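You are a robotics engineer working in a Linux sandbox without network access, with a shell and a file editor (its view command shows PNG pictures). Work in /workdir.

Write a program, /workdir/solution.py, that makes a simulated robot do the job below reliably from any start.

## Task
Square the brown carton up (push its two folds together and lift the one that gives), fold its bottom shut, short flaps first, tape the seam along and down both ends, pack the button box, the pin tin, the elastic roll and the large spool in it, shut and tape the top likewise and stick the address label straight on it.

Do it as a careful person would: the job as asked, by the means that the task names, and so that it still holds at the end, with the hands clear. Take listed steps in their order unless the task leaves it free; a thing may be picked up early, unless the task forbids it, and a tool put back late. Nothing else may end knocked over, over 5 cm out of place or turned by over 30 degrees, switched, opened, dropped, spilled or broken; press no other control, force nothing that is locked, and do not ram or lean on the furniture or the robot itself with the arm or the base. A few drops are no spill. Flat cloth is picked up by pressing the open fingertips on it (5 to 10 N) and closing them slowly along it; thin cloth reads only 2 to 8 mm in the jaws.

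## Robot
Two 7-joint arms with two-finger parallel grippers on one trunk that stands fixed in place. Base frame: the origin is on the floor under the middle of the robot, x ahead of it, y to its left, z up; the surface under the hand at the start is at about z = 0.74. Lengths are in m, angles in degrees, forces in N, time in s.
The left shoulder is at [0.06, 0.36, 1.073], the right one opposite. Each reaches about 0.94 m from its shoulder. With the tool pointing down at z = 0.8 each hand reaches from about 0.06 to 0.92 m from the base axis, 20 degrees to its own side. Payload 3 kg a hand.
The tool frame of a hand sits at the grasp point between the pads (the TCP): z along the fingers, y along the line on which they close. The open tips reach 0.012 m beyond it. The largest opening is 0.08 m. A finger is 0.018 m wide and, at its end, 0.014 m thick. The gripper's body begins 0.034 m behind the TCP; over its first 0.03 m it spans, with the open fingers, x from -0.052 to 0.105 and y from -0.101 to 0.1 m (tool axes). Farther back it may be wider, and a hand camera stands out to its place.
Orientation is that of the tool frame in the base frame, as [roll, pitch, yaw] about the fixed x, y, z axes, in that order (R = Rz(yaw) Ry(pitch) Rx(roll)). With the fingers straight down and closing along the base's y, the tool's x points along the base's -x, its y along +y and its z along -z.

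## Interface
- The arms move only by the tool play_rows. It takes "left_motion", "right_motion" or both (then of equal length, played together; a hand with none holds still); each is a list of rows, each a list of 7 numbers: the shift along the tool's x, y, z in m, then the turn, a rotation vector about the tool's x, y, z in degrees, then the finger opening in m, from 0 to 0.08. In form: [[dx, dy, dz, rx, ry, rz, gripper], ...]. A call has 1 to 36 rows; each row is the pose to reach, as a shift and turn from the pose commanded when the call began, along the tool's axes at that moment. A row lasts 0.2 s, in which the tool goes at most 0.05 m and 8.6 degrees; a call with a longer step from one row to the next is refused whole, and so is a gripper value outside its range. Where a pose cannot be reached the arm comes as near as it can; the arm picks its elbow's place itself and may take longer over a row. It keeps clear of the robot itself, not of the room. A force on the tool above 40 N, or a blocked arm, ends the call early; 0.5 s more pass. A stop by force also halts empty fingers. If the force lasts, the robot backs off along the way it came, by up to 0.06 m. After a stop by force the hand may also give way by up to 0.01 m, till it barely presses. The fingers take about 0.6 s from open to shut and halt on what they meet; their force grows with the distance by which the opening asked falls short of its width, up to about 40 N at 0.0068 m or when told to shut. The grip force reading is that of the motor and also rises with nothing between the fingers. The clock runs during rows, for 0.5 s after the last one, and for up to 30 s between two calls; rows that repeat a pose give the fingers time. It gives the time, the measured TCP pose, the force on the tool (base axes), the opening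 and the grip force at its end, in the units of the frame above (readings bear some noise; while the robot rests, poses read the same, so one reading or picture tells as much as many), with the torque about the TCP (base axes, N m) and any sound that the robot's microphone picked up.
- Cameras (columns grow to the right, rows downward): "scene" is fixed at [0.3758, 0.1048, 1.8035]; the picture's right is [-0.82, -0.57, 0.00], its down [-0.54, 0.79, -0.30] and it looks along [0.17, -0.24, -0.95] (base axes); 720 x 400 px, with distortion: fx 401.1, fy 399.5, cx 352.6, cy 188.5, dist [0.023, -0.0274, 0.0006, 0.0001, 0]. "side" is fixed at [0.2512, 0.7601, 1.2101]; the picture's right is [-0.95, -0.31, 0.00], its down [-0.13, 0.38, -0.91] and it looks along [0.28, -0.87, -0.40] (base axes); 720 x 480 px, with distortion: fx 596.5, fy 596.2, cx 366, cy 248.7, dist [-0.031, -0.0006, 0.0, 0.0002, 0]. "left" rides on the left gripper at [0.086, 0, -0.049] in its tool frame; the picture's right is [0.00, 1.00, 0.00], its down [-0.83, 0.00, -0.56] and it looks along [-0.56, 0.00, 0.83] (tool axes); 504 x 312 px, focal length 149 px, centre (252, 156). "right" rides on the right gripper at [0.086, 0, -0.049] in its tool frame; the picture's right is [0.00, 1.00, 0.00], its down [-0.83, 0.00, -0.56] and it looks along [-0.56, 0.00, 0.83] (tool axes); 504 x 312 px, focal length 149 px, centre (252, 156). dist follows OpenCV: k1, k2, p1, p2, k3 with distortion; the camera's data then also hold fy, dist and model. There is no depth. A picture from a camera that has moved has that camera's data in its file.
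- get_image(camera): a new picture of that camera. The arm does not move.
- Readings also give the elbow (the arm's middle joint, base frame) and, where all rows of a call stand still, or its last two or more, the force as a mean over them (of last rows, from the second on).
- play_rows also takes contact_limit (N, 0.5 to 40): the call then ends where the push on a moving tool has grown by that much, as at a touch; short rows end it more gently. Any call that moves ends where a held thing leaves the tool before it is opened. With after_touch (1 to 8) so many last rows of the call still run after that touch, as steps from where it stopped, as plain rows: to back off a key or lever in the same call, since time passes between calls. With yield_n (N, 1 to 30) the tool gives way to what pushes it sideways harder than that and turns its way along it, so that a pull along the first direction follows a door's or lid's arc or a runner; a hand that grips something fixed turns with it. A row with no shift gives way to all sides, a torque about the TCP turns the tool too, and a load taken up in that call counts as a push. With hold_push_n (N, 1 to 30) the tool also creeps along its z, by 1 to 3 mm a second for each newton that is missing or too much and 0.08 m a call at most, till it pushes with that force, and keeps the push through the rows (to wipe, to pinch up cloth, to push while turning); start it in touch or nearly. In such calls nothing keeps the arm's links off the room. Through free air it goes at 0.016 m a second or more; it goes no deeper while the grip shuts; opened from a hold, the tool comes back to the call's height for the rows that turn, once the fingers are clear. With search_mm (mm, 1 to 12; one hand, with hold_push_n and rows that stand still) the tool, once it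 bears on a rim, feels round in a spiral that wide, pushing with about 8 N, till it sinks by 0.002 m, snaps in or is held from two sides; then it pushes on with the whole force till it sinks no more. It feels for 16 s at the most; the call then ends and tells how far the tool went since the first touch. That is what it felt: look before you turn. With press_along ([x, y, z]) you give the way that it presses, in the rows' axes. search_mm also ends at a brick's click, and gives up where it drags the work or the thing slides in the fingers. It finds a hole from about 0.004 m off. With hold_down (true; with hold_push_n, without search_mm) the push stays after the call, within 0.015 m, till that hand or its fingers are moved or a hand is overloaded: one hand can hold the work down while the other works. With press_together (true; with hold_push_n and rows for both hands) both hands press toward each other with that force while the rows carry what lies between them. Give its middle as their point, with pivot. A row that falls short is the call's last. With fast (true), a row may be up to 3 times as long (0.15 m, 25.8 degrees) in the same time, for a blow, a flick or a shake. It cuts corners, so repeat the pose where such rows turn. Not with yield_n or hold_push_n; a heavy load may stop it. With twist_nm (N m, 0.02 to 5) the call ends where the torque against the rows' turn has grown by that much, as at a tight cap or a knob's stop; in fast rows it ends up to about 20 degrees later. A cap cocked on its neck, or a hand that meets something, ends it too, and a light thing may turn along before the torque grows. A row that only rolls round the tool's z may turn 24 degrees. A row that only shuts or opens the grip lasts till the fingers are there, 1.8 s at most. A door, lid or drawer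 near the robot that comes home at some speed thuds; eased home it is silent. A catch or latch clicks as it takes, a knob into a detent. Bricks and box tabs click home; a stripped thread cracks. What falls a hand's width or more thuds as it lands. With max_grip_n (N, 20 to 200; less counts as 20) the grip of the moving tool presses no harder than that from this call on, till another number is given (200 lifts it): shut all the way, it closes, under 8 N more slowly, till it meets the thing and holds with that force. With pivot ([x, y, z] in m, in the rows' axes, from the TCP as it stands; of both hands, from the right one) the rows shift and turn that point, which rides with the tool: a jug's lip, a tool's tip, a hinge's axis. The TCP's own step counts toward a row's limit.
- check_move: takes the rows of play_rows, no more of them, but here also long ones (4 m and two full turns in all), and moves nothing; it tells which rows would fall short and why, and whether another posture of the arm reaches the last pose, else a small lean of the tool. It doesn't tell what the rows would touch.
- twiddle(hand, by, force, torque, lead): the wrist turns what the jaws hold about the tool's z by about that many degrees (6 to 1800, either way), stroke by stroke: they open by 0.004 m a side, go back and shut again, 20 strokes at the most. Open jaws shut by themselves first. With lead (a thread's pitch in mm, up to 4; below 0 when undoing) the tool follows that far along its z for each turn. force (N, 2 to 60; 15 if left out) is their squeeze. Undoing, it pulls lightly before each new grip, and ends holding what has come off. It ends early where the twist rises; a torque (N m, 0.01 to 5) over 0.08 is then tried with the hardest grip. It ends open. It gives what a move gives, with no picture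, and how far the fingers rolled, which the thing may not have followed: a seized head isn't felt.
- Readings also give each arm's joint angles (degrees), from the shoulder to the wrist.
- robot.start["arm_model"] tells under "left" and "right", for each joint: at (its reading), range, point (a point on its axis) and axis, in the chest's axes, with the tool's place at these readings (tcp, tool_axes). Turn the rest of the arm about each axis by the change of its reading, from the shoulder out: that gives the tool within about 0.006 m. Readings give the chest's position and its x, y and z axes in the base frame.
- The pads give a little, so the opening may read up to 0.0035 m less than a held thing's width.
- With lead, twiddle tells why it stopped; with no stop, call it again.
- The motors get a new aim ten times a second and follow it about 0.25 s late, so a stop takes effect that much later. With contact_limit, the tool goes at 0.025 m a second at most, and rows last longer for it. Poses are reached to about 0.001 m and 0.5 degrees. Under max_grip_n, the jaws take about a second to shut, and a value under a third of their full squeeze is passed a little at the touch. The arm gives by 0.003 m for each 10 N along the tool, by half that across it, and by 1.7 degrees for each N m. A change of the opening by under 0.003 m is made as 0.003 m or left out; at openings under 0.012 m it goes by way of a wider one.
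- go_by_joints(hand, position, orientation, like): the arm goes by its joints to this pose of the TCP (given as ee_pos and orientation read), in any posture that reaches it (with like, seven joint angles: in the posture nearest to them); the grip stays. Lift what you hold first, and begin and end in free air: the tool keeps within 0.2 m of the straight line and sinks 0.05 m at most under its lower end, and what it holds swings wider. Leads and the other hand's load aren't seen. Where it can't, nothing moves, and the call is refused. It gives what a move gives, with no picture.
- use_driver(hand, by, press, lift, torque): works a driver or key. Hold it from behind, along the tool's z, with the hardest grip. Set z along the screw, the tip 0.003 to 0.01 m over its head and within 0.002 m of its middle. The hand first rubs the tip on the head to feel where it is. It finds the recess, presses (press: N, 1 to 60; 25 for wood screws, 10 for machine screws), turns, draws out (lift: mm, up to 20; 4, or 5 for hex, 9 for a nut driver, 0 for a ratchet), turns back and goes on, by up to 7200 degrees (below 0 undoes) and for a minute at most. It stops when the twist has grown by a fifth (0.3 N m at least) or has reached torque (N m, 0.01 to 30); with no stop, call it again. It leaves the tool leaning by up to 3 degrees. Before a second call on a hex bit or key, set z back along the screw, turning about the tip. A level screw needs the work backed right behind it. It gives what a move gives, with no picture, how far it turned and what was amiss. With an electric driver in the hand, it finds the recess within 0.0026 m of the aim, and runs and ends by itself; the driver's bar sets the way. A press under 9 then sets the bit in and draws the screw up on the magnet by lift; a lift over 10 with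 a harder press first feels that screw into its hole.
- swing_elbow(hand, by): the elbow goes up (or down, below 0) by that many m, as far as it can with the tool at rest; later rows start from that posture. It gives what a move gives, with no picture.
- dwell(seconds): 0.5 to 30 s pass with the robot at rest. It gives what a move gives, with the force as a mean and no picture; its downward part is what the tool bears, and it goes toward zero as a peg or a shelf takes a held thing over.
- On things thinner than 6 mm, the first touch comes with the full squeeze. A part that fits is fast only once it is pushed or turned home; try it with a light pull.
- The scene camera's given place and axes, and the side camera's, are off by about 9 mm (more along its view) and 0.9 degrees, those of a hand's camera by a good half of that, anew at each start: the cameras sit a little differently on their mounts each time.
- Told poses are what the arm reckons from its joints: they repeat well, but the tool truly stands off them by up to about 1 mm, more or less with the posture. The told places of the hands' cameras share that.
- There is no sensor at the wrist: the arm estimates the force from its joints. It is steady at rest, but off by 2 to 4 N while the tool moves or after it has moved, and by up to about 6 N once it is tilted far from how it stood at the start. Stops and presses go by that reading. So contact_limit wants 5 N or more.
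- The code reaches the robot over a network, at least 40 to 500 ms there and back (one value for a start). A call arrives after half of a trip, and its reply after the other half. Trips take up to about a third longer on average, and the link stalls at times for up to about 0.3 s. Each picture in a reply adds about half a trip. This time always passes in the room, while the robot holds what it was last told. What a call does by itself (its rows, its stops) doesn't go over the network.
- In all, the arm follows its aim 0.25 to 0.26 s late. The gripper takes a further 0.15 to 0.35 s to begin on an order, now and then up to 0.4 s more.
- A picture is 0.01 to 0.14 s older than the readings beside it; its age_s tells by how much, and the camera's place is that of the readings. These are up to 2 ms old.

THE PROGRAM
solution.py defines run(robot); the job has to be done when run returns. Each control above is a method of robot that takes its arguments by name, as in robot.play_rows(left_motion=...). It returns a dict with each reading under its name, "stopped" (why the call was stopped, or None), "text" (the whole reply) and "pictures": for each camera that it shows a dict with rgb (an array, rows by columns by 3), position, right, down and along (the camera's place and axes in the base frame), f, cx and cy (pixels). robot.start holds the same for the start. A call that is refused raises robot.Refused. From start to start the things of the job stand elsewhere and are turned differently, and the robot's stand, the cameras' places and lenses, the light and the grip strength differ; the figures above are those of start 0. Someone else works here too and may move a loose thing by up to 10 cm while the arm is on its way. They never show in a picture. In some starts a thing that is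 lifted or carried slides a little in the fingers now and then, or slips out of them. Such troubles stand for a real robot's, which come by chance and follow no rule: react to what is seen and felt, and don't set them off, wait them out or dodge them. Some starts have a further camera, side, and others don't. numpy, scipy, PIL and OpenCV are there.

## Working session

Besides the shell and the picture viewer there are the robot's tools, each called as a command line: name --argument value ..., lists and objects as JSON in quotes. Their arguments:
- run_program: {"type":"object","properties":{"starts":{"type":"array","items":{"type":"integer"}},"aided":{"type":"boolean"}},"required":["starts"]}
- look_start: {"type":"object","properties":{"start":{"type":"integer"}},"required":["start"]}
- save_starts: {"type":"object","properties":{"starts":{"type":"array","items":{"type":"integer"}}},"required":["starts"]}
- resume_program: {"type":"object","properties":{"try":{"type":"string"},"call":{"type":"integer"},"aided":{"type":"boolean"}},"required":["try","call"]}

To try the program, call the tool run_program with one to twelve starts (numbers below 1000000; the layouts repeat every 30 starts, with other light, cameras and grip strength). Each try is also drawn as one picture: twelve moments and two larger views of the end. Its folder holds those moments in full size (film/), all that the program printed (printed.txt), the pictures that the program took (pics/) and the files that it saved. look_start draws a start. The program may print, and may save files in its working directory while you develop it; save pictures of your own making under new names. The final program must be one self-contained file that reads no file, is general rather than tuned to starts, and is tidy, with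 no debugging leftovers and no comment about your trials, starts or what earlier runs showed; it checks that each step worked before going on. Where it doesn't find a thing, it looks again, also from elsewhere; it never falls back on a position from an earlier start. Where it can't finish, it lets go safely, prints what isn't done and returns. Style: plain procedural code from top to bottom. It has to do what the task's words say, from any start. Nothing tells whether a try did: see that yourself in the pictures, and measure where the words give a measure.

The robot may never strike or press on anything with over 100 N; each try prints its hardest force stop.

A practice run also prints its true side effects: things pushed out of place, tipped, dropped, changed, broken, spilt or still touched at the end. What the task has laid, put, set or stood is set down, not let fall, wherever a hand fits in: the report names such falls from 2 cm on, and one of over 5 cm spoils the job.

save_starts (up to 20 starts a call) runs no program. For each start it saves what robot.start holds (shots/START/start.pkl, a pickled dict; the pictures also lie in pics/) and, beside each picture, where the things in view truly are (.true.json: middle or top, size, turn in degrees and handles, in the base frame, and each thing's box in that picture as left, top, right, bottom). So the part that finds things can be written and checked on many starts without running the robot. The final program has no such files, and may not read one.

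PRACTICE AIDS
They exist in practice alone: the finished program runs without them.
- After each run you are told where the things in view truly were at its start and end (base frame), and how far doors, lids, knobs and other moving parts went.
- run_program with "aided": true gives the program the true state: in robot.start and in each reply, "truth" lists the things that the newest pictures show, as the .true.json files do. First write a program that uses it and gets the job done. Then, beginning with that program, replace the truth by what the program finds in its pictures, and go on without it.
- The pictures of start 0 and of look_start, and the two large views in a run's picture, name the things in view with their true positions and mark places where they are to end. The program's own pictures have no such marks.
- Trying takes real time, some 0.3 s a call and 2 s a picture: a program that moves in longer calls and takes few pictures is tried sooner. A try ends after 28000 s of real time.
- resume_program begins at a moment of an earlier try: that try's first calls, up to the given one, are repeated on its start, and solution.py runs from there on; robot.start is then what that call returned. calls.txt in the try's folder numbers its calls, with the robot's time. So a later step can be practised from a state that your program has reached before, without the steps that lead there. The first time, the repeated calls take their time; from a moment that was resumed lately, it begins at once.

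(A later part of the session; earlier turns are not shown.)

```bash
cd /workdir; ls; ls src w; wc -l src/*.py w/*.py; cat src/10_base.py
```

```text
pics
runs
shots
solution.py
src
start0
w
src:
10_base.py
50_carton.py
60_tape.py
70_pack.py

w:
__pycache__
a.png
aid.py
dev.py
head.py
ik.py
layouts.py
lib.py
mont.py
scene0.png
scene1.png
states
  223 src/10_base.py
  209 src/50_carton.py
   85 src/60_tape.py
   68 src/70_pack.py
   28 w/aid.py
   54 w/dev.py
   19 w/head.py
   45 w/ik.py
   14 w/layouts.py
  165 w/lib.py
   18 w/mont.py
  928 total
"""Set up a flat carton, tape its bottom, pack four notions in it, tape its top and label it."""
import cv2
import numpy as np
from scipy.optimize import least_squares
from scipy.spatial.transform import Rotation

X, Y, Z = np.eye(3)
HANDS = ("left", "right")
SIDE = {"left": 1, "right": -1}

TABLE = 0.74
TIP = 0.012                      # the fingertips reach this far beyond the TCP
HALF_LONG, HALF_SHORT = 0.102, 0.072   # from the carton's middle to the mid-planes of its walls
WALL, FLAP, CARD = 0.101, 0.07, 0.0035
HOME = (0, 5, 0, 125, 0, 50, 0)          # joint angles with the elbow up and the tool down

# The robot, its last reply, the poses and openings last commanded, and what has been found so far.
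S = {}


class Trouble(Exception):
    """A step did not work."""


# ---------------------------------------------------------------- geometry

def vec(*values):
    return np.array(values, float)


def unit(v):
    return np.asarray(v, float) / np.linalg.norm(v)


def rot(axis, degrees):
    return Rotation.from_rotvec(unit(axis) * np.radians(degrees)).as_matrix()


def heading(yaw):
    return vec(np.cos(np.radians(yaw)), np.sin(np.radians(yaw)), 0)


def wrap(angle, period=360):
    return (angle + period / 2) % period - period / 2


def at(p, z):
    return vec(p[0], p[1], z)


def frame(z, x):
    z = unit(z)
    x = unit(x - z * (x @ z))
    return np.c_[x, np.cross(z, x), z]


def aim(yaw, slope):
    """The tool pointing towards yaw, slope degrees below the horizon, its camera on top."""
    return rot(Z, yaw) @ rot(Y, slope) @ frame(X, Z)


def down(yaw=0):
    """The tool pointing straight down, its camera looking towards yaw."""
    return rot(Z, yaw) @ frame(-Z, -X)


def angle_between(A, B):
    return np.degrees(Rotation.from_matrix(A.T @ B).magnitude())


def yaw_of(direction):
    return np.degrees(np.arctan2(direction[1], direction[0]))


def wrist_turn(hand, A, B):
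    """The turn about the upright from A to B that stays within the wrist's range; 0 unless both point down."""
    if max(A[2, 2], B[2, 2]) > -0.8:
        return 0.0
    middle = -65 * SIDE[hand]
    return wrap(yaw_of(-B[:, 0]) - middle) - wrap(yaw_of(-A[:, 0]) - middle)


def blend(hand, a, b, share):
    spin = wrist_turn(hand, a[1], b[1])
    rest = Rotation.from_matrix(a[1].T @ rot(Z, -spin) @ b[1]).as_rotvec()
    return a[0] + (b[0] - a[0]) * share, rot(Z, spin * share) @ a[1] @ Rotation.from_rotvec(rest * share).as_matrix()


def fingertips(R, opening):
    """The outer corners of the two fingertips, from the TCP."""
    return np.array([[x, y * (opening / 2 + 0.014), TIP] for x in (0.009, -0.009) for y in (1, -1)]) @ R.T


def lowest_point(R, opening):
    corners = fingertips(R, opening)
    return corners[corners[:, 2] < corners[:, 2].min() + 1e-4].mean(0)


# ---------------------------------------------------------------- moving

def measured(hand):
    reply = S["reply"]
    return (np.array(reply[hand + "_ee_pos"]),
            Rotation.from_euler("xyz", reply[hand + "_orientation"], degrees=True).as_matrix())


def force(hand):
    return np.array(S["reply"][hand + "_force"])


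def width(hand):
    return S["reply"][hand + "_width"]


def place_of(hand):
    return S["pose"][hand][0]


def turn_of(hand):
    return S["pose"][hand][1]


def take_reply(reply):
    S["reply"] = reply
    S["heard"] += " ".join(line for line in reply["text"].split("\n") if line.startswith("heard"))


def plan_rows(paths, step, turn):
    """Cuts the hands' lists of waypoints (position, orientation[, opening]) into rows of equal number."""
    now = {hand: S["pose"][hand] for hand in paths}
    opening = dict(S["opening"])
    rows = {hand: [] for hand in paths}
    for i in range(max(len(path) for path in paths.values())):
        goal, count = {}, 1
        for hand, path in paths.items():
            p, R, *grip = path[min(i, len(path) - 1)]
            goal[hand] = (now[hand][0] if p is None else p, now[hand][1] if R is None else R)
            opening[hand] = grip[0] if grip else opening[hand]
            A, B = now[hand][1], goal[hand][1]
            spin = wrist_turn(hand, A, B)
            count = max(count, np.linalg.norm(goal[hand][0] - now[hand][0]) / step,
                        (abs(spin) + angle_between(rot(Z, spin) @ A, B)) / turn)
        count = int(np.ceil(count - 1e-6))
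        for hand in paths:
            rows[hand] += [blend(hand, now[hand], goal[hand], k / count) + (opening[hand],)
                           for k in range(1, count + 1)]
        now = goal
    return rows


def move(left=None, right=None, step=0.045, turn=8.0, hold=0, may_stop=False, **options):
    """Takes the hands through their waypoints together. Tells whether it was stopped, where it may be."""
    paths = {hand: path if isinstance(path, list) else [path]
             for hand, path in zip(HANDS, (left, right)) if path is not None}
    rows = {hand: r + r[-1:] * hold for hand, r in plan_rows(paths, step, turn).items()}
    total, first = len(next(iter(rows.values()))), 0
    while first < total:
        end = first + 1
        while end < min(total, first + 36) and all(angle_between(turn_of(h), rows[h][end][1]) < 170 for h in rows):
            end += 1
        motions = {}
        for hand in rows:
            p0, R0 = S["pose"][hand]
            motions[hand + "_motion"] = [
                np.r_[R0.T @ (p - p0), np.degrees(Rotation.from_matrix(R0.T @ R).as_rotvec()), grip].tolist()
                for p, R, grip in rows[hand][first:end]]
        take_reply(S["robot"].play_rows(**motions, **options))
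        stopped = S["reply"]["stopped"]
        if not stopped and "out of reach" in S["reply"]["text"]:
            if any(np.linalg.norm(measured(hand)[0] - rows[hand][end - 1][0]) > 0.006 for hand in rows):
                stopped = "a pose is out of reach"
        for hand in rows:
            p, R, S["opening"][hand] = rows[hand][end - 1]
            S["pose"][hand] = measured(hand) if stopped else (p, R)
        if stopped and not may_stop:
            raise Trouble(stopped)
        if stopped:
            return True
        first = end
    return False


def go(hand, p=None, R=None, opening=None, **options):
    return move(**{hand: (p, R) if opening is None else (p, R, opening)}, **options)


def shift(hand, by, **options):
    return go(hand, place_of(hand) + by, **options)


def both(poses, **options):
    """Moves through a list of {hand: waypoint}."""
    return move(**{hand: [pose[hand] for pose in poses] for hand in HANDS}, **options)


def touch(hand, by, limit=6, step=0.003):
    """Moves until something is felt."""
    if not shift(hand, by, step=step, contact_limit=limit, may_stop=True):
        raise Trouble(f"the {hand} hand felt nothing where it should have")


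def reach(hand, p, R, posture=HOME):
    """Goes through free air by the joints, so that the arm ends near a known posture."""
    orientation = Rotation.from_matrix(R).as_euler("xyz", degrees=True)
    try:
        take_reply(S["robot"].go_by_joints(hand=hand, position=p.tolist(), orientation=orientation.tolist(),
                                           like=list(posture)))
    except S["robot"].Refused:
        go(hand, p, R)
    else:
        S["pose"][hand] = measured(hand)
        if S["reply"]["stopped"]:
            raise Trouble(S["reply"]["stopped"])


def wait(seconds):
    take_reply(S["robot"].dwell(seconds=seconds))


def begin(robot):
    S.update(robot=robot, reply=robot.start, heard="")
    S["pose"] = {hand: measured(hand) for hand in HANDS}
    S["opening"] = {hand: 0.08 for hand in HANDS}
```

```bash
cd /workdir; cat src/50_carton.py
```

```text
# ---------------------------------------------------------------- the carton's shape

def rest_pose(hand):
    return vec(0.45, S["spot"][1] + SIDE[hand] * 0.4, 1.08), down(0), 0.08


def plan_places():
    """Chooses where the carton lies, is turned over and is taped, between the gun and the things on the left."""
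    edge, right, left = S["edge"], S["right_limit"], S["left_limit"]

    def between(low, high):
        return float(np.clip(-0.2, low, high)) if low <= high else (low + high) / 2

    S["flat_spot"] = vec(edge + 0.105, between(right + 0.19, left - 0.215), TABLE)
    S["spot"] = vec(max(edge + 0.115, 0.46), between(right + 0.15, left - 0.24), TABLE)
    S["tape_spot"] = vec(0.58 + 0.45 * (edge - 0.395), between(right + 0.13, left - 0.19), TABLE)
    S["tape_yaw"] = 3 - 100 * (edge - 0.395)


def drag_flat(middle, yaw):
    """Slides the flat carton to its place, square to the robot, under the open right fingertips."""
    goal = S["flat_spot"]
    turn = np.clip(-yaw, -85, 85)
    start_yaw = np.clip(0, -40 - min(turn, 0), 120 - max(turn, 0))
    start_yaw += wrap(yaw - start_yaw, 90)
    go("right", at(middle, 0.80), down(start_yaw), 0.08)
    go("right", at(middle, 0.775), step=0.02)
    touch("right", -0.022 * Z)
    low = place_of("right")[2] - 0.004
    go("right", at(middle, low), step=0.002, hold=1)
    move(right=[(at(middle + (goal - middle) * min(1, 1.6 * s), low), down(start_yaw + turn * s))
                for s in np.linspace(0, 1, 9)[1:]], step=0.015, turn=4, hold=1)
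    shift("right", 0.03 * Z, step=0.01)


def square_up(middle):
    """Pushes the two folds together, lifts the right one and bends the tube over so that it stays square."""
    x, fold = middle[0], middle[1] + 0.171
    room = float(np.clip(fold - (S["left_limit"] - 0.155), 0, 0.12))

    def stop(y, lean, z=0.0):
        R = rot(X, -lean) @ down(-90)
        tip = vec(x, y, TABLE + z + 0.0012 + 0.018 * np.sin(np.radians(lean)))
        return tip - R @ vec(-0.009, 0, TIP), R, 0.0

    def lifter(y, a, more=0.0, press=1.0):
        wall = rot(X, -a) @ -Y
        corner = vec(x, y - 0.202, TABLE + CARD) + 0.14 * wall
        squeeze = np.interp(a, (0, 5, 10, 17, 30, 45, 78, 100),
                            (0.012, 0.025 + more, 0.026 + more, 0.0205, 0.006, 0.003, 0.002, 0))
        load = np.interp(a, (55, 75, 105, 130), (0, 0.0045, 0.005, 0.002))
        R = rot(X, -np.interp(a, (32, 72), (8, 45))) @ down(90)
        contact = vec(-0.009, 0, TIP - np.interp(a, (0, 10, 45), (0.002, 0.0055, 0.012)))
        return corner + press * (squeeze * Y - load * wall) - R @ contact, R, 0.0

    def both_at(a, more=0.0):
        y = fold - room * np.interp(a, (36, 52), (0, 1))
        return {"left": stop(y, np.interp(a, (50, 64), (0, 27)), np.interp(a, (24, 34), (0, 0.003))),
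                "right": lifter(y, a, more)}

    clear, R, _ = lifter(fold - 0.026, 0)
    move(left=[stop(fold + 0.04, 0, 0.2), stop(fold + 0.012, 0, 0.03)],
         right=[(clear + 0.2 * Z, R, 0.0), (clear + 0.03 * Z, R)])
    for more in (0.0, 0.003, 0.005, None):
        move(left=stop(fold + 0.012, 0), right=(clear, R), step=0.008)
        if more is None:
            raise Trouble("the carton's folds do not give")
        both([both_at(0)], step=0.004, hold=1)
        both([both_at(a, more) for a in np.arange(1, 31, 1.5)], hold=2)
        if force("left")[1] - force("right")[1] < 32:
            break
        both([both_at(a) for a in (25, 20, 15, 10, 5, 0)])
    both([both_at(a) for a in np.arange(32, 79, 2)], step=0.009, turn=4, hold=1)
    fold -= room
    move(left=[stop(fold + 0.02, 27, 0.02), stop(fold + 0.05, 27, 0.12), stop(fold + 0.16, 0, 0.3)], step=0.03)
    move(right=[lifter(fold, a) for a in range(80, 135, 3)], hold=12, may_stop=True)
    move(right=[lifter(fold, a, press=-0.5) for a in range(126, 81, -4)]
         + [(lifter(fold, 82)[0] + vec(0, -0.02, 0.05), None)])
    return vec(x, fold - 0.11, TABLE)


def wall_hold(middle, yaw, reach, roll, offset):
    """Both hands' fingertips on two opposite walls, which face left and right of the heading yaw."""
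    across = heading(yaw + 90)
    up = rot(across, roll) @ Z
    poses = {}
    for hand in HANDS:
        outward = SIDE[hand] * across
        R = frame(-outward * np.cos(np.radians(14)) - up * np.sin(np.radians(14)), up)
        poses[hand] = (middle + offset + outward * reach - R @ vec(0.009, 0, TIP), R, 0.03)
    return poses


def tip_over(middle, yaw, half_width, grip, roll, heights, goal, goal_yaw):
    """Lifts the carton between both hands and turns it a quarter forwards.

    grip is where the fingertips lie, ahead of and above the walls' middle; heights are those of
    that middle over the table before, during and after the turn.
    """
    def pose(p, height, heading_now, angle, gap):
        offset = rot(Z, heading_now) @ rot(Y, angle) @ vec(grip[0], 0, grip[1])
        return wall_hold(at(p, TABLE + height), heading_now, half_width + gap, roll + angle, offset)

    before, during, after = heights
    squeeze = -0.005
    above = pose(middle, before + 0.17, yaw, 0, 0.05)
    both([{hand: (above[hand][0], rot(X, -SIDE[hand] * 50) @ down(0), 0.03) for hand in HANDS}]
         * bool(turn_of("left")[2, 2] < -0.8) + [above, pose(middle, before + 0.03, yaw, 0, 0.025)])
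    both([pose(middle, before, yaw, 0, 0.012)], step=0.02)
    both([pose(middle, before, yaw, 0, squeeze)], step=0.004, hold=1)
    both([pose(middle, before + 0.01, yaw, 0, squeeze)], step=0.005)
    both([pose(middle, during, yaw, 0, squeeze)]
         + [pose(middle + (goal - middle) * s, during, yaw + (goal_yaw - yaw) * s, 90 * s, squeeze)
            for s in np.linspace(0, 1, 16)[1:]]
         + [pose(goal, after + 0.008, goal_yaw, 90, squeeze)], step=0.02)
    both([pose(goal, after - 0.001, goal_yaw, 90, squeeze)], step=0.003, hold=1)
    both([pose(goal, after - 0.001, goal_yaw, 90, 0.012)], step=0.004)
    both([pose(goal, after + 0.02, goal_yaw, 90, 0.025), pose(goal, after + 0.14, goal_yaw, 90, 0.05)])


def on_flap(hinge, outward, angle, radius, R, gap=0.0, opening=0.0):
    """The leading fingertip on the outer face of a flap that is turned in by angle, radius from its hinge."""
    s, c = np.sin(np.radians(angle)), np.cos(np.radians(angle))
    along, normal = Z * c - outward * s, outward * c + Z * s
    corners = fingertips(R, opening)
    leading = corners.mean(0) - np.sign(R[:, 1] @ outward) * opening / 2 * R[:, 1]
    return (hinge + along * (radius - leading @ along)
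            + normal * (CARD / 2 + gap - (corners @ normal).min()), R, opening)


def fold_short_flaps(middle, yaw, hinge_height):
    """Folds in the two short flaps, left and right of the heading yaw, together, so that the carton stays put."""
    def pose(angle, gap=0.0, rise=0.0):
        poses = {}
        for hand in HANDS:
            outward = SIDE[hand] * heading(yaw + 90)
            R = rot(heading(yaw), -SIDE[hand] * 48) @ down(yaw)
            poses[hand] = on_flap(at(middle, hinge_height + rise) + outward * HALF_LONG, outward, angle, 0.045, R, gap)
        return poses

    both([pose(0, 0.04, 0.09), pose(0, 0.02)])
    both([pose(a) for a in np.linspace(0, 105, 16)], step=0.007, hold=5)
    both([pose(a) for a in np.linspace(105, 40, 7)] + [pose(30, 0.02, 0.03), pose(0, 0.04, 0.09)], step=0.02)


def holding_pose(middle, yaw, top, along, across, direction, slope, height):
    """The left fingertips, spread, on the carton's top; direction and slope tell how the hand points."""
    R = aim(yaw + direction, slope)
    p = at(middle, top + height) + along * heading(yaw) + across * heading(yaw + 90)
    return p - lowest_point(R, 0.06), R, 0.06


def shut_long_flaps(middle, yaw, hinge_height):
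    """Folds in both long flaps and leaves the left hand astride the seam, holding them down."""
    def pose(hand, angle, gap=0.0, rise=0.0):
        outward = SIDE[hand] * heading(yaw + 90)
        R = rot(heading(yaw), -SIDE[hand] * 55) @ down(yaw - SIDE[hand] * 90)
        hinge = at(middle, hinge_height + rise) + outward * HALF_SHORT + 0.025 * heading(yaw)
        return on_flap(hinge, outward, angle, 0.055, R, gap)

    def poses(*values):
        return {hand: pose(hand, *values) for hand in HANDS}

    def sweep(angle, gap=0.0, rise=0.0):
        hinge = at(middle, hinge_height + rise) + HALF_SHORT * heading(yaw + 90) - 0.066 * heading(yaw)
        return on_flap(hinge, heading(yaw + 90), angle, 0.05, aim(yaw - 47, 40), gap, 0.06)

    both([poses(0, 0.05, 0.09), poses(0, 0.03)])
    both([poses(a) for a in np.linspace(0, 96, 16)], step=0.007, hold=10)
    move(left=[pose("left", a) for a in (80, 60, 40, 20)] + [pose("left", 0, 0.05, 0.1)], step=0.02)
    reach("left", *sweep(0, 0.04, 0.1)[:2], (41, 34, -2, 111, 126, 19, -2))
    move(left=[sweep(10, 0.02, 0.02), sweep(20, 0.005)])
    top = hinge_height + CARD / 2
    move(left=[sweep(a) for a in range(25, 90, 8)]
         + [holding_pose(middle, yaw, top, -0.062, v, -47, 40, h) for v, h in ((0.03, 0.002), (0, 0.002), (0, -0.01))],
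         step=0.007, hold=1)
    move(right=[pose("right", 90, 0.02), pose("right", 0, 0.05, 0.1)], step=0.02)


def crease_short_flaps(middle, yaw, hinge_height):
    """Bends each short flap far in, between the right fingers astride its wall, so that it stays down."""
    across, R = heading(yaw + 90), down(yaw)
    for side in (1, -1):
        wall = middle + side * HALF_LONG * across - 0.036 * heading(yaw)
        astride, low = wall - side * 0.011 * across, hinge_height - 0.014
        go("right", at(astride, hinge_height + 0.065), R, 0.042)
        go("right", at(astride, low + 0.016), step=0.012)
        go("right", at(astride, low), step=0.005, hold=1)
        for inward, opening in ((0.013, 0.03), (0.007, 0.018)):
            go("right", at(wall - side * inward * across, low), opening=opening, hold=3, may_stop=True)
        wait(1.5)
        go("right", at(astride, low), opening=0.042, hold=3)
        go("right", at(astride, hinge_height + 0.065), step=0.02)


def swing_round(middle, yaw, tips, goal, goal_yaw):
    """Turns and slides the standing carton by a long flap; yaw is the heading of its length."""
    def pose(s, rise):
        now = yaw + (goal_yaw - yaw) * s
        return at(middle + (goal - middle) * s + HALF_SHORT * heading(now + 90), tips - 0.014 + rise), down(now)

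    go("right", *pose(0, 0.06), 0.05)
    go("right", *pose(0, 0), step=0.02)
    go("right", opening=0.0, hold=4)
    if not 0.001 < width("right") < 0.008:
        raise Trouble("the long flap is not between the fingers")
    move(right=[pose(s, 0.001) for s in np.linspace(0, 1, 16)] + [pose(1, 0)], step=0.012, hold=2)
    go("right", opening=0.04, hold=3)
    go("right", *pose(1, 0.06))
```

```bash
cd /workdir; cat src/60_tape.py src/70_pack.py; cat solution.py; cat w/dev.py w/head.py w/aid.py
```

```text
# ---------------------------------------------------------------- taping

GUN_GRIP = vec(-0.038, -0.0172, 0.029)    # on its handle, from its middle, the roller lying ahead
ROLLER = vec(-0.181, -0.034, 0)           # in the tool's axes
ROLLER_RADIUS = 0.011


def gun_rest_pose(rise):
    middle, yaw = S["gun"]
    return at(middle, TABLE + rise) + rot(Z, yaw) @ GUN_GRIP, down(yaw)


def gun_carry_pose():
    middle, yaw = S["gun"]
    return at(gun_rest_pose(0)[0] - 0.04 * X, 1.08), rot(Z, yaw) @ rot(X, 90) @ down(0)


def take_gun():
    reach("right", *gun_rest_pose(0.25))
    go("right", *gun_rest_pose(0.1), 0.05)
    go("right", *gun_rest_pose(0), step=0.015, hold=1)
    go("right", opening=0.0, hold=5)
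    if not 0.018 < width("right") < 0.026:
        raise Trouble("the tape gun's handle is not between the fingers")
    go("right", *gun_rest_pose(0.02), step=0.005)
    move(right=[gun_rest_pose(0.08), gun_carry_pose()], step=0.02)


def put_gun_back():
    move(right=[gun_carry_pose(), gun_rest_pose(0.08), gun_rest_pose(0.012)], step=0.02)
    go("right", *gun_rest_pose(0), step=0.003, hold=2)
    go("right", opening=0.05, hold=4)
    go("right", *gun_rest_pose(0.1), step=0.02)


def tape_seam(middle, yaw, top):
    """Lays one strip up the far wall, along the seam and down the near wall, while the left hand holds."""
    along, across = heading(yaw), heading(yaw + 90)
    end = HALF_LONG + CARD / 2

    def gun(s, height, swing):
        """The roller s beyond the carton's middle and height over its top, the gun swung away by swing."""
        R = rot(across, -swing) @ frame(across, Z)
        return at(middle, top + height) + s * along - R @ ROLLER, R

    def corner(side, angle, swing, radius):
        s, c = np.sin(np.radians(angle)), np.cos(np.radians(angle))
        return gun(side * (end - 0.003 + (radius + 0.003) * s), -0.003 + (radius + 0.003) * c, swing)

    def holder(*values):
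        return holding_pose(middle, yaw, top, *values)

    def roll_on_wall(side, heights, swing, gap, push):
        """Rolls over an end wall, closing in wherever the push on it is too light. Returns the last gap."""
        free = force("right") @ along
        for height in heights:
            go("right", *gun(side * (end + gap), height, swing), step=0.004, hold=1)
            while side * (force("right") @ along - free) < push and gap > -0.008:
                gap -= 0.0015
                go("right", *gun(side * (end + gap), height, swing), hold=1)
        return gap

    on_seam, beside_seam = (-0.062, 0, -47, 40), (0.0, 0.055, -90, 35)
    move(right=[gun(0.1, 0.13, 30), gun(end + 0.045, 0.06, -20), gun(end + 0.025, -0.055, -30)], step=0.03)
    S["heard"] = ""
    gap = roll_on_wall(1, (-0.055, -0.035, -0.008), -30, 0.004, 4.5)
    move(right=[corner(1, a, -a / 3, np.interp(a, (0, 90), (0.008, gap + 0.003))) for a in (72, 54, 36, 18, 0)],
         step=0.004, turn=4, hold=1)
    go("right", *gun(0.015, 0.008, 12), step=0.008, hold=1)

    move(left=[holder(*on_seam, 0.03), holder(-0.062, 0.1, -60, 40, 0.05), holder(0, 0.1, -90, 35, 0.04),
               holder(*beside_seam, 0.01)], step=0.02)
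    go("left", *holder(*beside_seam, -0.013), step=0.005, hold=1)

    go("right", *gun(0.003 - end, 0.008, 55), step=0.008, hold=1)
    move(right=[corner(-1, a, 55 + a / 3, 0.014) for a in (30, 60, 90)] + [gun(-end - 0.014, -0.011, 85)],
         step=0.005, turn=4, hold=1)
    gap = roll_on_wall(-1, (-0.011, -0.025, -0.042, -0.058), 82, 0.007, 4.5)
    S["heard"] = ""
    for swing in (42, 37, 32, 27, 22, 17):
        go("right", *gun(-end - gap - 0.002, -0.058, swing), step=0.012, turn=4, hold=1)
        if "snap" in S["heard"]:
            break
    move(right=[gun(-end - 0.04, -0.058, swing), gun(-end - 0.05, 0.08, swing)], step=0.015)
    move(left=[holder(*beside_seam, 0.03), holder(0, 0.15, -90, 45, 0.15)], step=0.02)
# ---------------------------------------------------------------- packing

BOARD_TOP = TABLE + 0.008
RIM = TABLE + 0.105              # the hinges of the upright carton's long flaps


def spread_long_flaps(middle, yaw):
    """Bends both long flaps far out and down, so that they stay level and a hand can come down to the rim."""
    def pose(angle, gap=0.0, rise=0.0):
        poses = {}
        for hand in HANDS:
            outward = SIDE[hand] * heading(yaw + 90)
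            R = rot(heading(yaw), -SIDE[hand] * 15) @ down(yaw - SIDE[hand] * 90)
            poses[hand] = on_flap(at(middle, RIM + rise) + outward * HALF_SHORT, -outward, angle, 0.052, R, gap)
        return poses

    both([pose(0, -0.05, 0.12), pose(0, 0.012, 0.04)])
    both([pose(0, 0.012)], step=0.015)
    both([pose(a) for a in np.linspace(0, 156, 24)], step=0.008, hold=15)
    both([pose(a) for a in np.linspace(156, 80, 10)] + [pose(80, 0.02, 0.1)], step=0.02)


def raise_long_flap(hand, middle, yaw):
    """Stands the level long flap on the hand's side up again, turning it about its hinge between the fingers."""
    outward = SIDE[hand] * heading(yaw + 90)
    hinge = at(middle, RIM) + outward * HALF_SHORT + 0.03 * heading(yaw)

    def way(angle):
        return rot(heading(yaw), SIDE[hand] * angle) @ Z

    def pose(angle, lean, depth):
        """The flap's edge on the outer finger, depth from its tip; angle and lean count inwards from the upright."""
        gap = 0.025 * np.tan(np.radians(lean - angle))
        p = hinge + FLAP * way(angle) + (TIP - depth) * way(lean) + gap / 2 * way(lean + 90)
        return p, rot(heading(yaw), SIDE[hand] * lean) @ down(yaw)

    move(**{hand: [pose(-87, -32, -0.1) + (0.066,), pose(-87, -32, -0.015)]})
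    go(hand, *pose(-87, -32, 0.026), step=0.012)
    go(hand, opening=0.039, hold=2)
    move(**{hand: [pose(-32 - np.degrees(np.arctan((g - CARD) / 0.025)), -32, 0.023) + (g,)
                   for g in np.linspace(0.033, 0.013, 6)]}, step=0.003)
    go(hand, *pose(-32, -32, 0.021), 0.0, step=0.004, hold=3)
    if not 0.001 < width(hand) < 0.008:
        raise Trouble("the long flap is not between the fingers")
    move(**{hand: [pose(a, a, 0.021) for a in range(-22, 29, 10)]}, turn=5, hold=20)
    move(**{hand: [pose(a, a, 0.021) for a in (15, 0, -12)]})
    go(hand, opening=0.04, hold=2)
    go(hand, *pose(-12, -12, -0.06))


def pack(middle, yaw, size, top, height, goal, goal_yaw, carton):
    """Takes a thing from above, the fingers closing across the heading yaw, and lets it into the carton."""
    R, grip = down(yaw), top + 0.002
    carry = RIM + 0.04 + height
    move(left=[(at(middle, carry), R, 0.08), (at(middle, grip + 0.05), R, min(size + 0.024, 0.08))])
    go("left", at(middle, grip), step=0.012, hold=1)
    go("left", opening=0.0, hold=6, max_grip_n=20)
    if abs(width("left") - size) > 0.007:
        raise Trouble("missed")
    shift("left", 0.02 * Z, step=0.006)
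    entry = carton + 0.7 * (goal - carton)
    beside = entry + 0.2 * Y
    R = down(goal_yaw)
    move(left=[(at(middle, carry), down(yaw)), (at(beside, carry), R), (at(entry, carry), R)], step=0.025)
    move(left=[(at(entry, 0.86), R), (at(goal, 0.835), R)], step=0.012)
    shift("left", -0.03 * Z, step=0.003, contact_limit=7, may_stop=True)
    go("left", opening=size + 0.006, hold=4)
    move(left=[(at(entry, 0.86), R), (at(entry, 0.9), R), (at(beside, 0.92), R)], step=0.025)
import sys;sys.path.insert(0,'/workdir/w')
from head import *
def inhand(spy,h,n):
    shot('c',h);t=spy.now.get(n);p,R=measured(h)
    return None if t is None else np.round(1000*R.T@(np.array(t['centre'])-p)).astype(int).tolist()
def run(robot):
    spy=setup(robot)
    go('right',vec(0.5,-0.45,1.1),down(0));shot('g','right');go('left',vec(0.45,0.15,1.1),down(0));shot('b','left')
    aid.gun(m,spy);o=[]
    try:
        for k in range(3):
            take_gun();t0=S['reply']['time']
            p,R=gun_carry_pose()
            move(right=[(p+vec(0.05,0.25,0.05),rot(Y,-30)@R),(p+vec(0.05,0.25,0.05),rot(Y,50)@R),(p,R)],step=0.03)
            go('right',*gun_rest_pose(0.08),step=0.02);o.append((inhand(spy,'right','red tape gun'),round(width('right'),4)))
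            go('right',*gun_rest_pose(0.012),step=0.02);go("right", *gun_rest_pose(0), step=0.003, hold=2);go("right", opening=0.05, hold=4);go("right", *gun_rest_pose(0.1))
            shot('g','right');aid.gun(m,spy)
    except Trouble as e:
        o.append((str(e)[:50],S['reply']['time'],measured('right')[0].round(2).tolist()));go('right',vec(0.5,-0.35,1.15),down(0),0.08);shot('fall','right');t=spy.truth['red tape gun'];o.append((t['centre'],t['yaw'],t['tilt']))
    print('gun',o);reach('right',vec(0.45,-0.6,1.08),down(0));o=[]
    for n,size,h in (('pin tin',0.044,0.02),('button box',0.048,0.024),('elastic roll',0.054,0.024),('large spool',0.04,0.056)):
        t=spy.truth[n];c=np.array(t['centre']);R=down(wrap(t['yaw']+45,180)-45 if n[0] in 'pb' else -45);z=0.75+h
        try:
            move(left=[(at(c,0.91),R,0.08),(at(c,z+0.05),R,size+0.024)]);go('left',at(c,z),step=0.012,hold=1);go('left',opening=0.0,hold=6,max_grip_n=20)
            shift('left',0.02*Z,step=0.006)
            move(left=[(at(c,0.93),R),(vec(0.55,-0.2,0.93),down(0)),(at(c,0.93),R),(at(c,z+0.03),R)],step=0.025);o.append(inhand(spy,'left',n))
            go('left',at(c,z),step=0.005);go('left',opening=size+0.02,hold=3);go('left',at(c,0.91))
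        except Trouble as e:
            o.append((n,str(e)[:50],S['reply']['time'],measured('left')[0].round(2).tolist()));go('left',vec(0.45,0.0,1.05),down(0),0.08);shot('fall','left');t=spy.truth[n];o.append((t['centre'],t['yaw'],t['tilt']))
    print('items',o)
    go('left',vec(0.3,0.6,1.1),aim(80,20));go('right',vec(0.3,-0.6,1.1),aim(-80,20))
"""dev harness: builds the program from src/, logs, saves pictures and state"""
import glob,os,pickle,sys,types,time,numpy as np,cv2
np.set_printoptions(precision=4,suppress=True,linewidth=220)
def source(): return '\n\n'.join(open(f).read().rstrip('\n')+'\n' for f in sorted(glob.glob('/workdir/src/*.py')))
def build(src=None):
    m=types.ModuleType('m');exec(compile(src or source(),'main','exec'),m.__dict__);return m
def log(*a):
    with open('log.txt','a') as f: print(*a,file=f)
class Spy:
    def __init__(s,robot,m,verbose=True):
        s.r=robot;s.m=m;s.start=robot.start;s.Refused=robot.Refused;s.n=0;s.truth={};s.tag='';s.verbose=verbose;s.k=0;s.note(robot.start)
    def note(s,r):
        s.now={t['name']:t for t in r.get('truth',[])};s.truth.update(s.now)
    def __getattr__(s,name):
        f=getattr(s.r,name)
        def g(**kw):
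            r=f(**kw);s.n+=1;s.note(r)
            fr=sys._getframe(1);names=[]
            while fr and len(names)<6:
                if fr.f_code.co_filename in('main',) or fr.f_code.co_filename.endswith('solution.py'): names.append((fr.f_code.co_name,fr.f_lineno))
                fr=fr.f_back
            names=[n for n in names if n[0] not in('move','go','shift','both','touch','wait','look','g','<listcomp>')]
            where='%s:%d'%names[0] if names else ''
            if name=='get_image':
                c=kw['camera'];p=dict(r['pictures'][c]);s.k+=1;fn='p%03d_%s_%s'%(s.n,c[0],s.tag or names[0][0])
                cv2.imwrite(fn+'.png',p.pop('rgb')[:,:,::-1]);pickle.dump(dict(pic=p,truth=dict(s.truth),now=list(s.now),hand=c,fix=s.m.S.get('fix'),opening=s.m.S['opening'].get(c)),open(fn+'.pkl','wb'))
            elif 'time' in r and s.verbose:
                hs=[h for h in('left','right') if h+'_motion' in kw or kw.get('hand')==h]
                o=f"#{s.n} t={r['time']:.0f} {where} "
                for h in hs: o+=f"{h[0].upper()}{np.round(r[h+'_ee_pos'],3)} F{np.round(r[h+'_force']).astype(int)} w{r[h+'_width']*1000:.1f} j{np.round(r[h+'_joint angles']).astype(int)} e{r[h+'_elbow'][2]:.2f} "
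                ex=[l for l in r['text'].split('\n') if not l.startswith(('stops so far','time','left_','right_','chest','left joints','right joints'))]
                o=' '.join(o.split())
                log(o,('!! '+' | '.join(ex)[:300]) if ex else '',tline(s))
            return r
        return g
def show(spy,tag=''): print(tag,tline(spy))
def tline(spy):
    o=[]
    for n,t in spy.now.items():
        if n=='brown carton': o.insert(0,f"C{t['centre']} {t['yaw']:.0f}/{t['tilt']}")
        elif 'now' in t and abs(t['now'])>1.5: o.append({'wall':'W','bottom':'B','top':'T'}[n.split()[3]]+n.split()[2][0]+f"={t['now']:.0f}")
    return ' '.join(o[:1]+sorted(o[1:])).replace(', ',',')
def checkpoint(spy,name):
    S=spy.m.S;t=S['reply']['time']
    pickle.dump({k:v for k,v in S.items() if k not in('robot',)}|{'_truth':spy.truth,'_n':spy.n},open(f'cp_{name}.pkl','wb'))
    print(f'=== checkpoint {name} at call {spy.n} t={t:.1f}')
def restore(spy,path):
    d=pickle.load(open(path,'rb'));T=d.pop('_truth');T.update(spy.now);spy.truth=T;spy.n=d.pop('_n');spy.m.S.update(d);spy.m.S['robot']=spy
    if 'left_ee_pos' in spy.start:
        e=max(np.linalg.norm(np.array(spy.start[h+'_ee_pos'])-d['reply'][h+'_ee_pos']) for h in('left','right'))
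        if e>0.003: raise SystemExit(f'checkpoint mismatch {e}')
def loadpic(f):
    f=f[:-4] if f[-4]=='.' else f
    d=pickle.load(open(f+'.pkl','rb'));p=d['pic'];p['rgb']=np.ascontiguousarray(cv2.imread(f+'.png')[:,:,::-1]);return d
import sys;sys.path.insert(0,'/workdir/w')
import dev,aid
m=dev.build();globals().update({k:v for k,v in m.__dict__.items() if k[:2]!='__'})
def setup(robot,cp=None):
    global spy
    spy=dev.Spy(robot,m)
    if cp: dev.restore(spy,'/workdir/runs/'+cp)
    else: begin(spy)
    return spy
def shot(tag,*hs):
    spy.tag=tag
    o=[spy.get_image(camera=h)['pictures'][h] for h in hs];spy.tag='';return o
def W(): 
    w=[t['now'] for n,t in spy.now.items() if n.endswith('wall') and 'now' in t];return min(min(x,180-x) for x in w) if w else None
def adopt(robot,cp,n,openings):
    """resume between checkpoints"""
    global spy
    import pickle
    spy=dev.Spy(robot,m);d=pickle.load(open('/workdir/runs/'+cp,'rb'));T=d.pop('_truth');T.update(spy.now);spy.truth=T;spy.n=n;S.update(d);begin(spy);S['opening']=dict(zip(HANDS,openings));return spy
import numpy as np
def layout(m,spy):
    T=spy.truth;S=m.S
    S['edge']=0.395+round((T['grey cardigan']['centre'][0]-0.745)/0.05)*0.05
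    g=T['red tape gun'];a=m.heading(g['yaw']);b=m.heading(g['yaw']+90)
    S['right_limit']=(np.array(g['centre'])+0.035*a+0.008*b)[1]+0.055
    ys=[]
    for n in('notions board','label feeder'):
        t=T[n];ys+=[(np.array(t['centre'])+i*t['size'][0]/2*m.heading(t['yaw'])+j*t['size'][1]/2*m.heading(t['yaw']+90))[1] for i in(1,-1) for j in(1,-1)]
    S['left_limit']=min(ys)
def flat(m,spy):
    t=spy.truth['brown carton'];return np.array(t['centre'])+0.07*m.heading(t['yaw']),t['yaw']+90
def box(m,spy):
    """middle of the walls, yaw of the length"""
    t=spy.truth['brown carton'];i=spy.truth['brown carton inside'];c=np.array(t['centre']);d=np.array(i['top'])-c
    return c,d,t['yaw'],t['tilt']
def tube(m,spy):
    t=spy.truth['brown carton'];return np.array(t['centre']),m.wrap(t['yaw']+90,180)
def standing(m,spy,near):
    t=spy.truth['brown carton'];return np.array(spy.truth['brown carton inside']['top']),near+m.wrap(t['yaw']-near,180)
def gun(m,spy):
    g=spy.truth['red tape gun'];m.S['gun']=(np.array(g['centre']),g['yaw'])
def walls(m,spy):
    """middle of the walls from the front wall and the carton's middle axis"""
    T=spy.now
    for a,b in(('left wall','right wall'),):
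        if 'brown carton '+a in T and 'brown carton '+b in T: return (np.array(T['brown carton '+a]['centre'])+T['brown carton '+b]['centre'])/2
    return (np.array(T['brown carton']['centre'])+T['brown carton back wall']['centre'])/2
```

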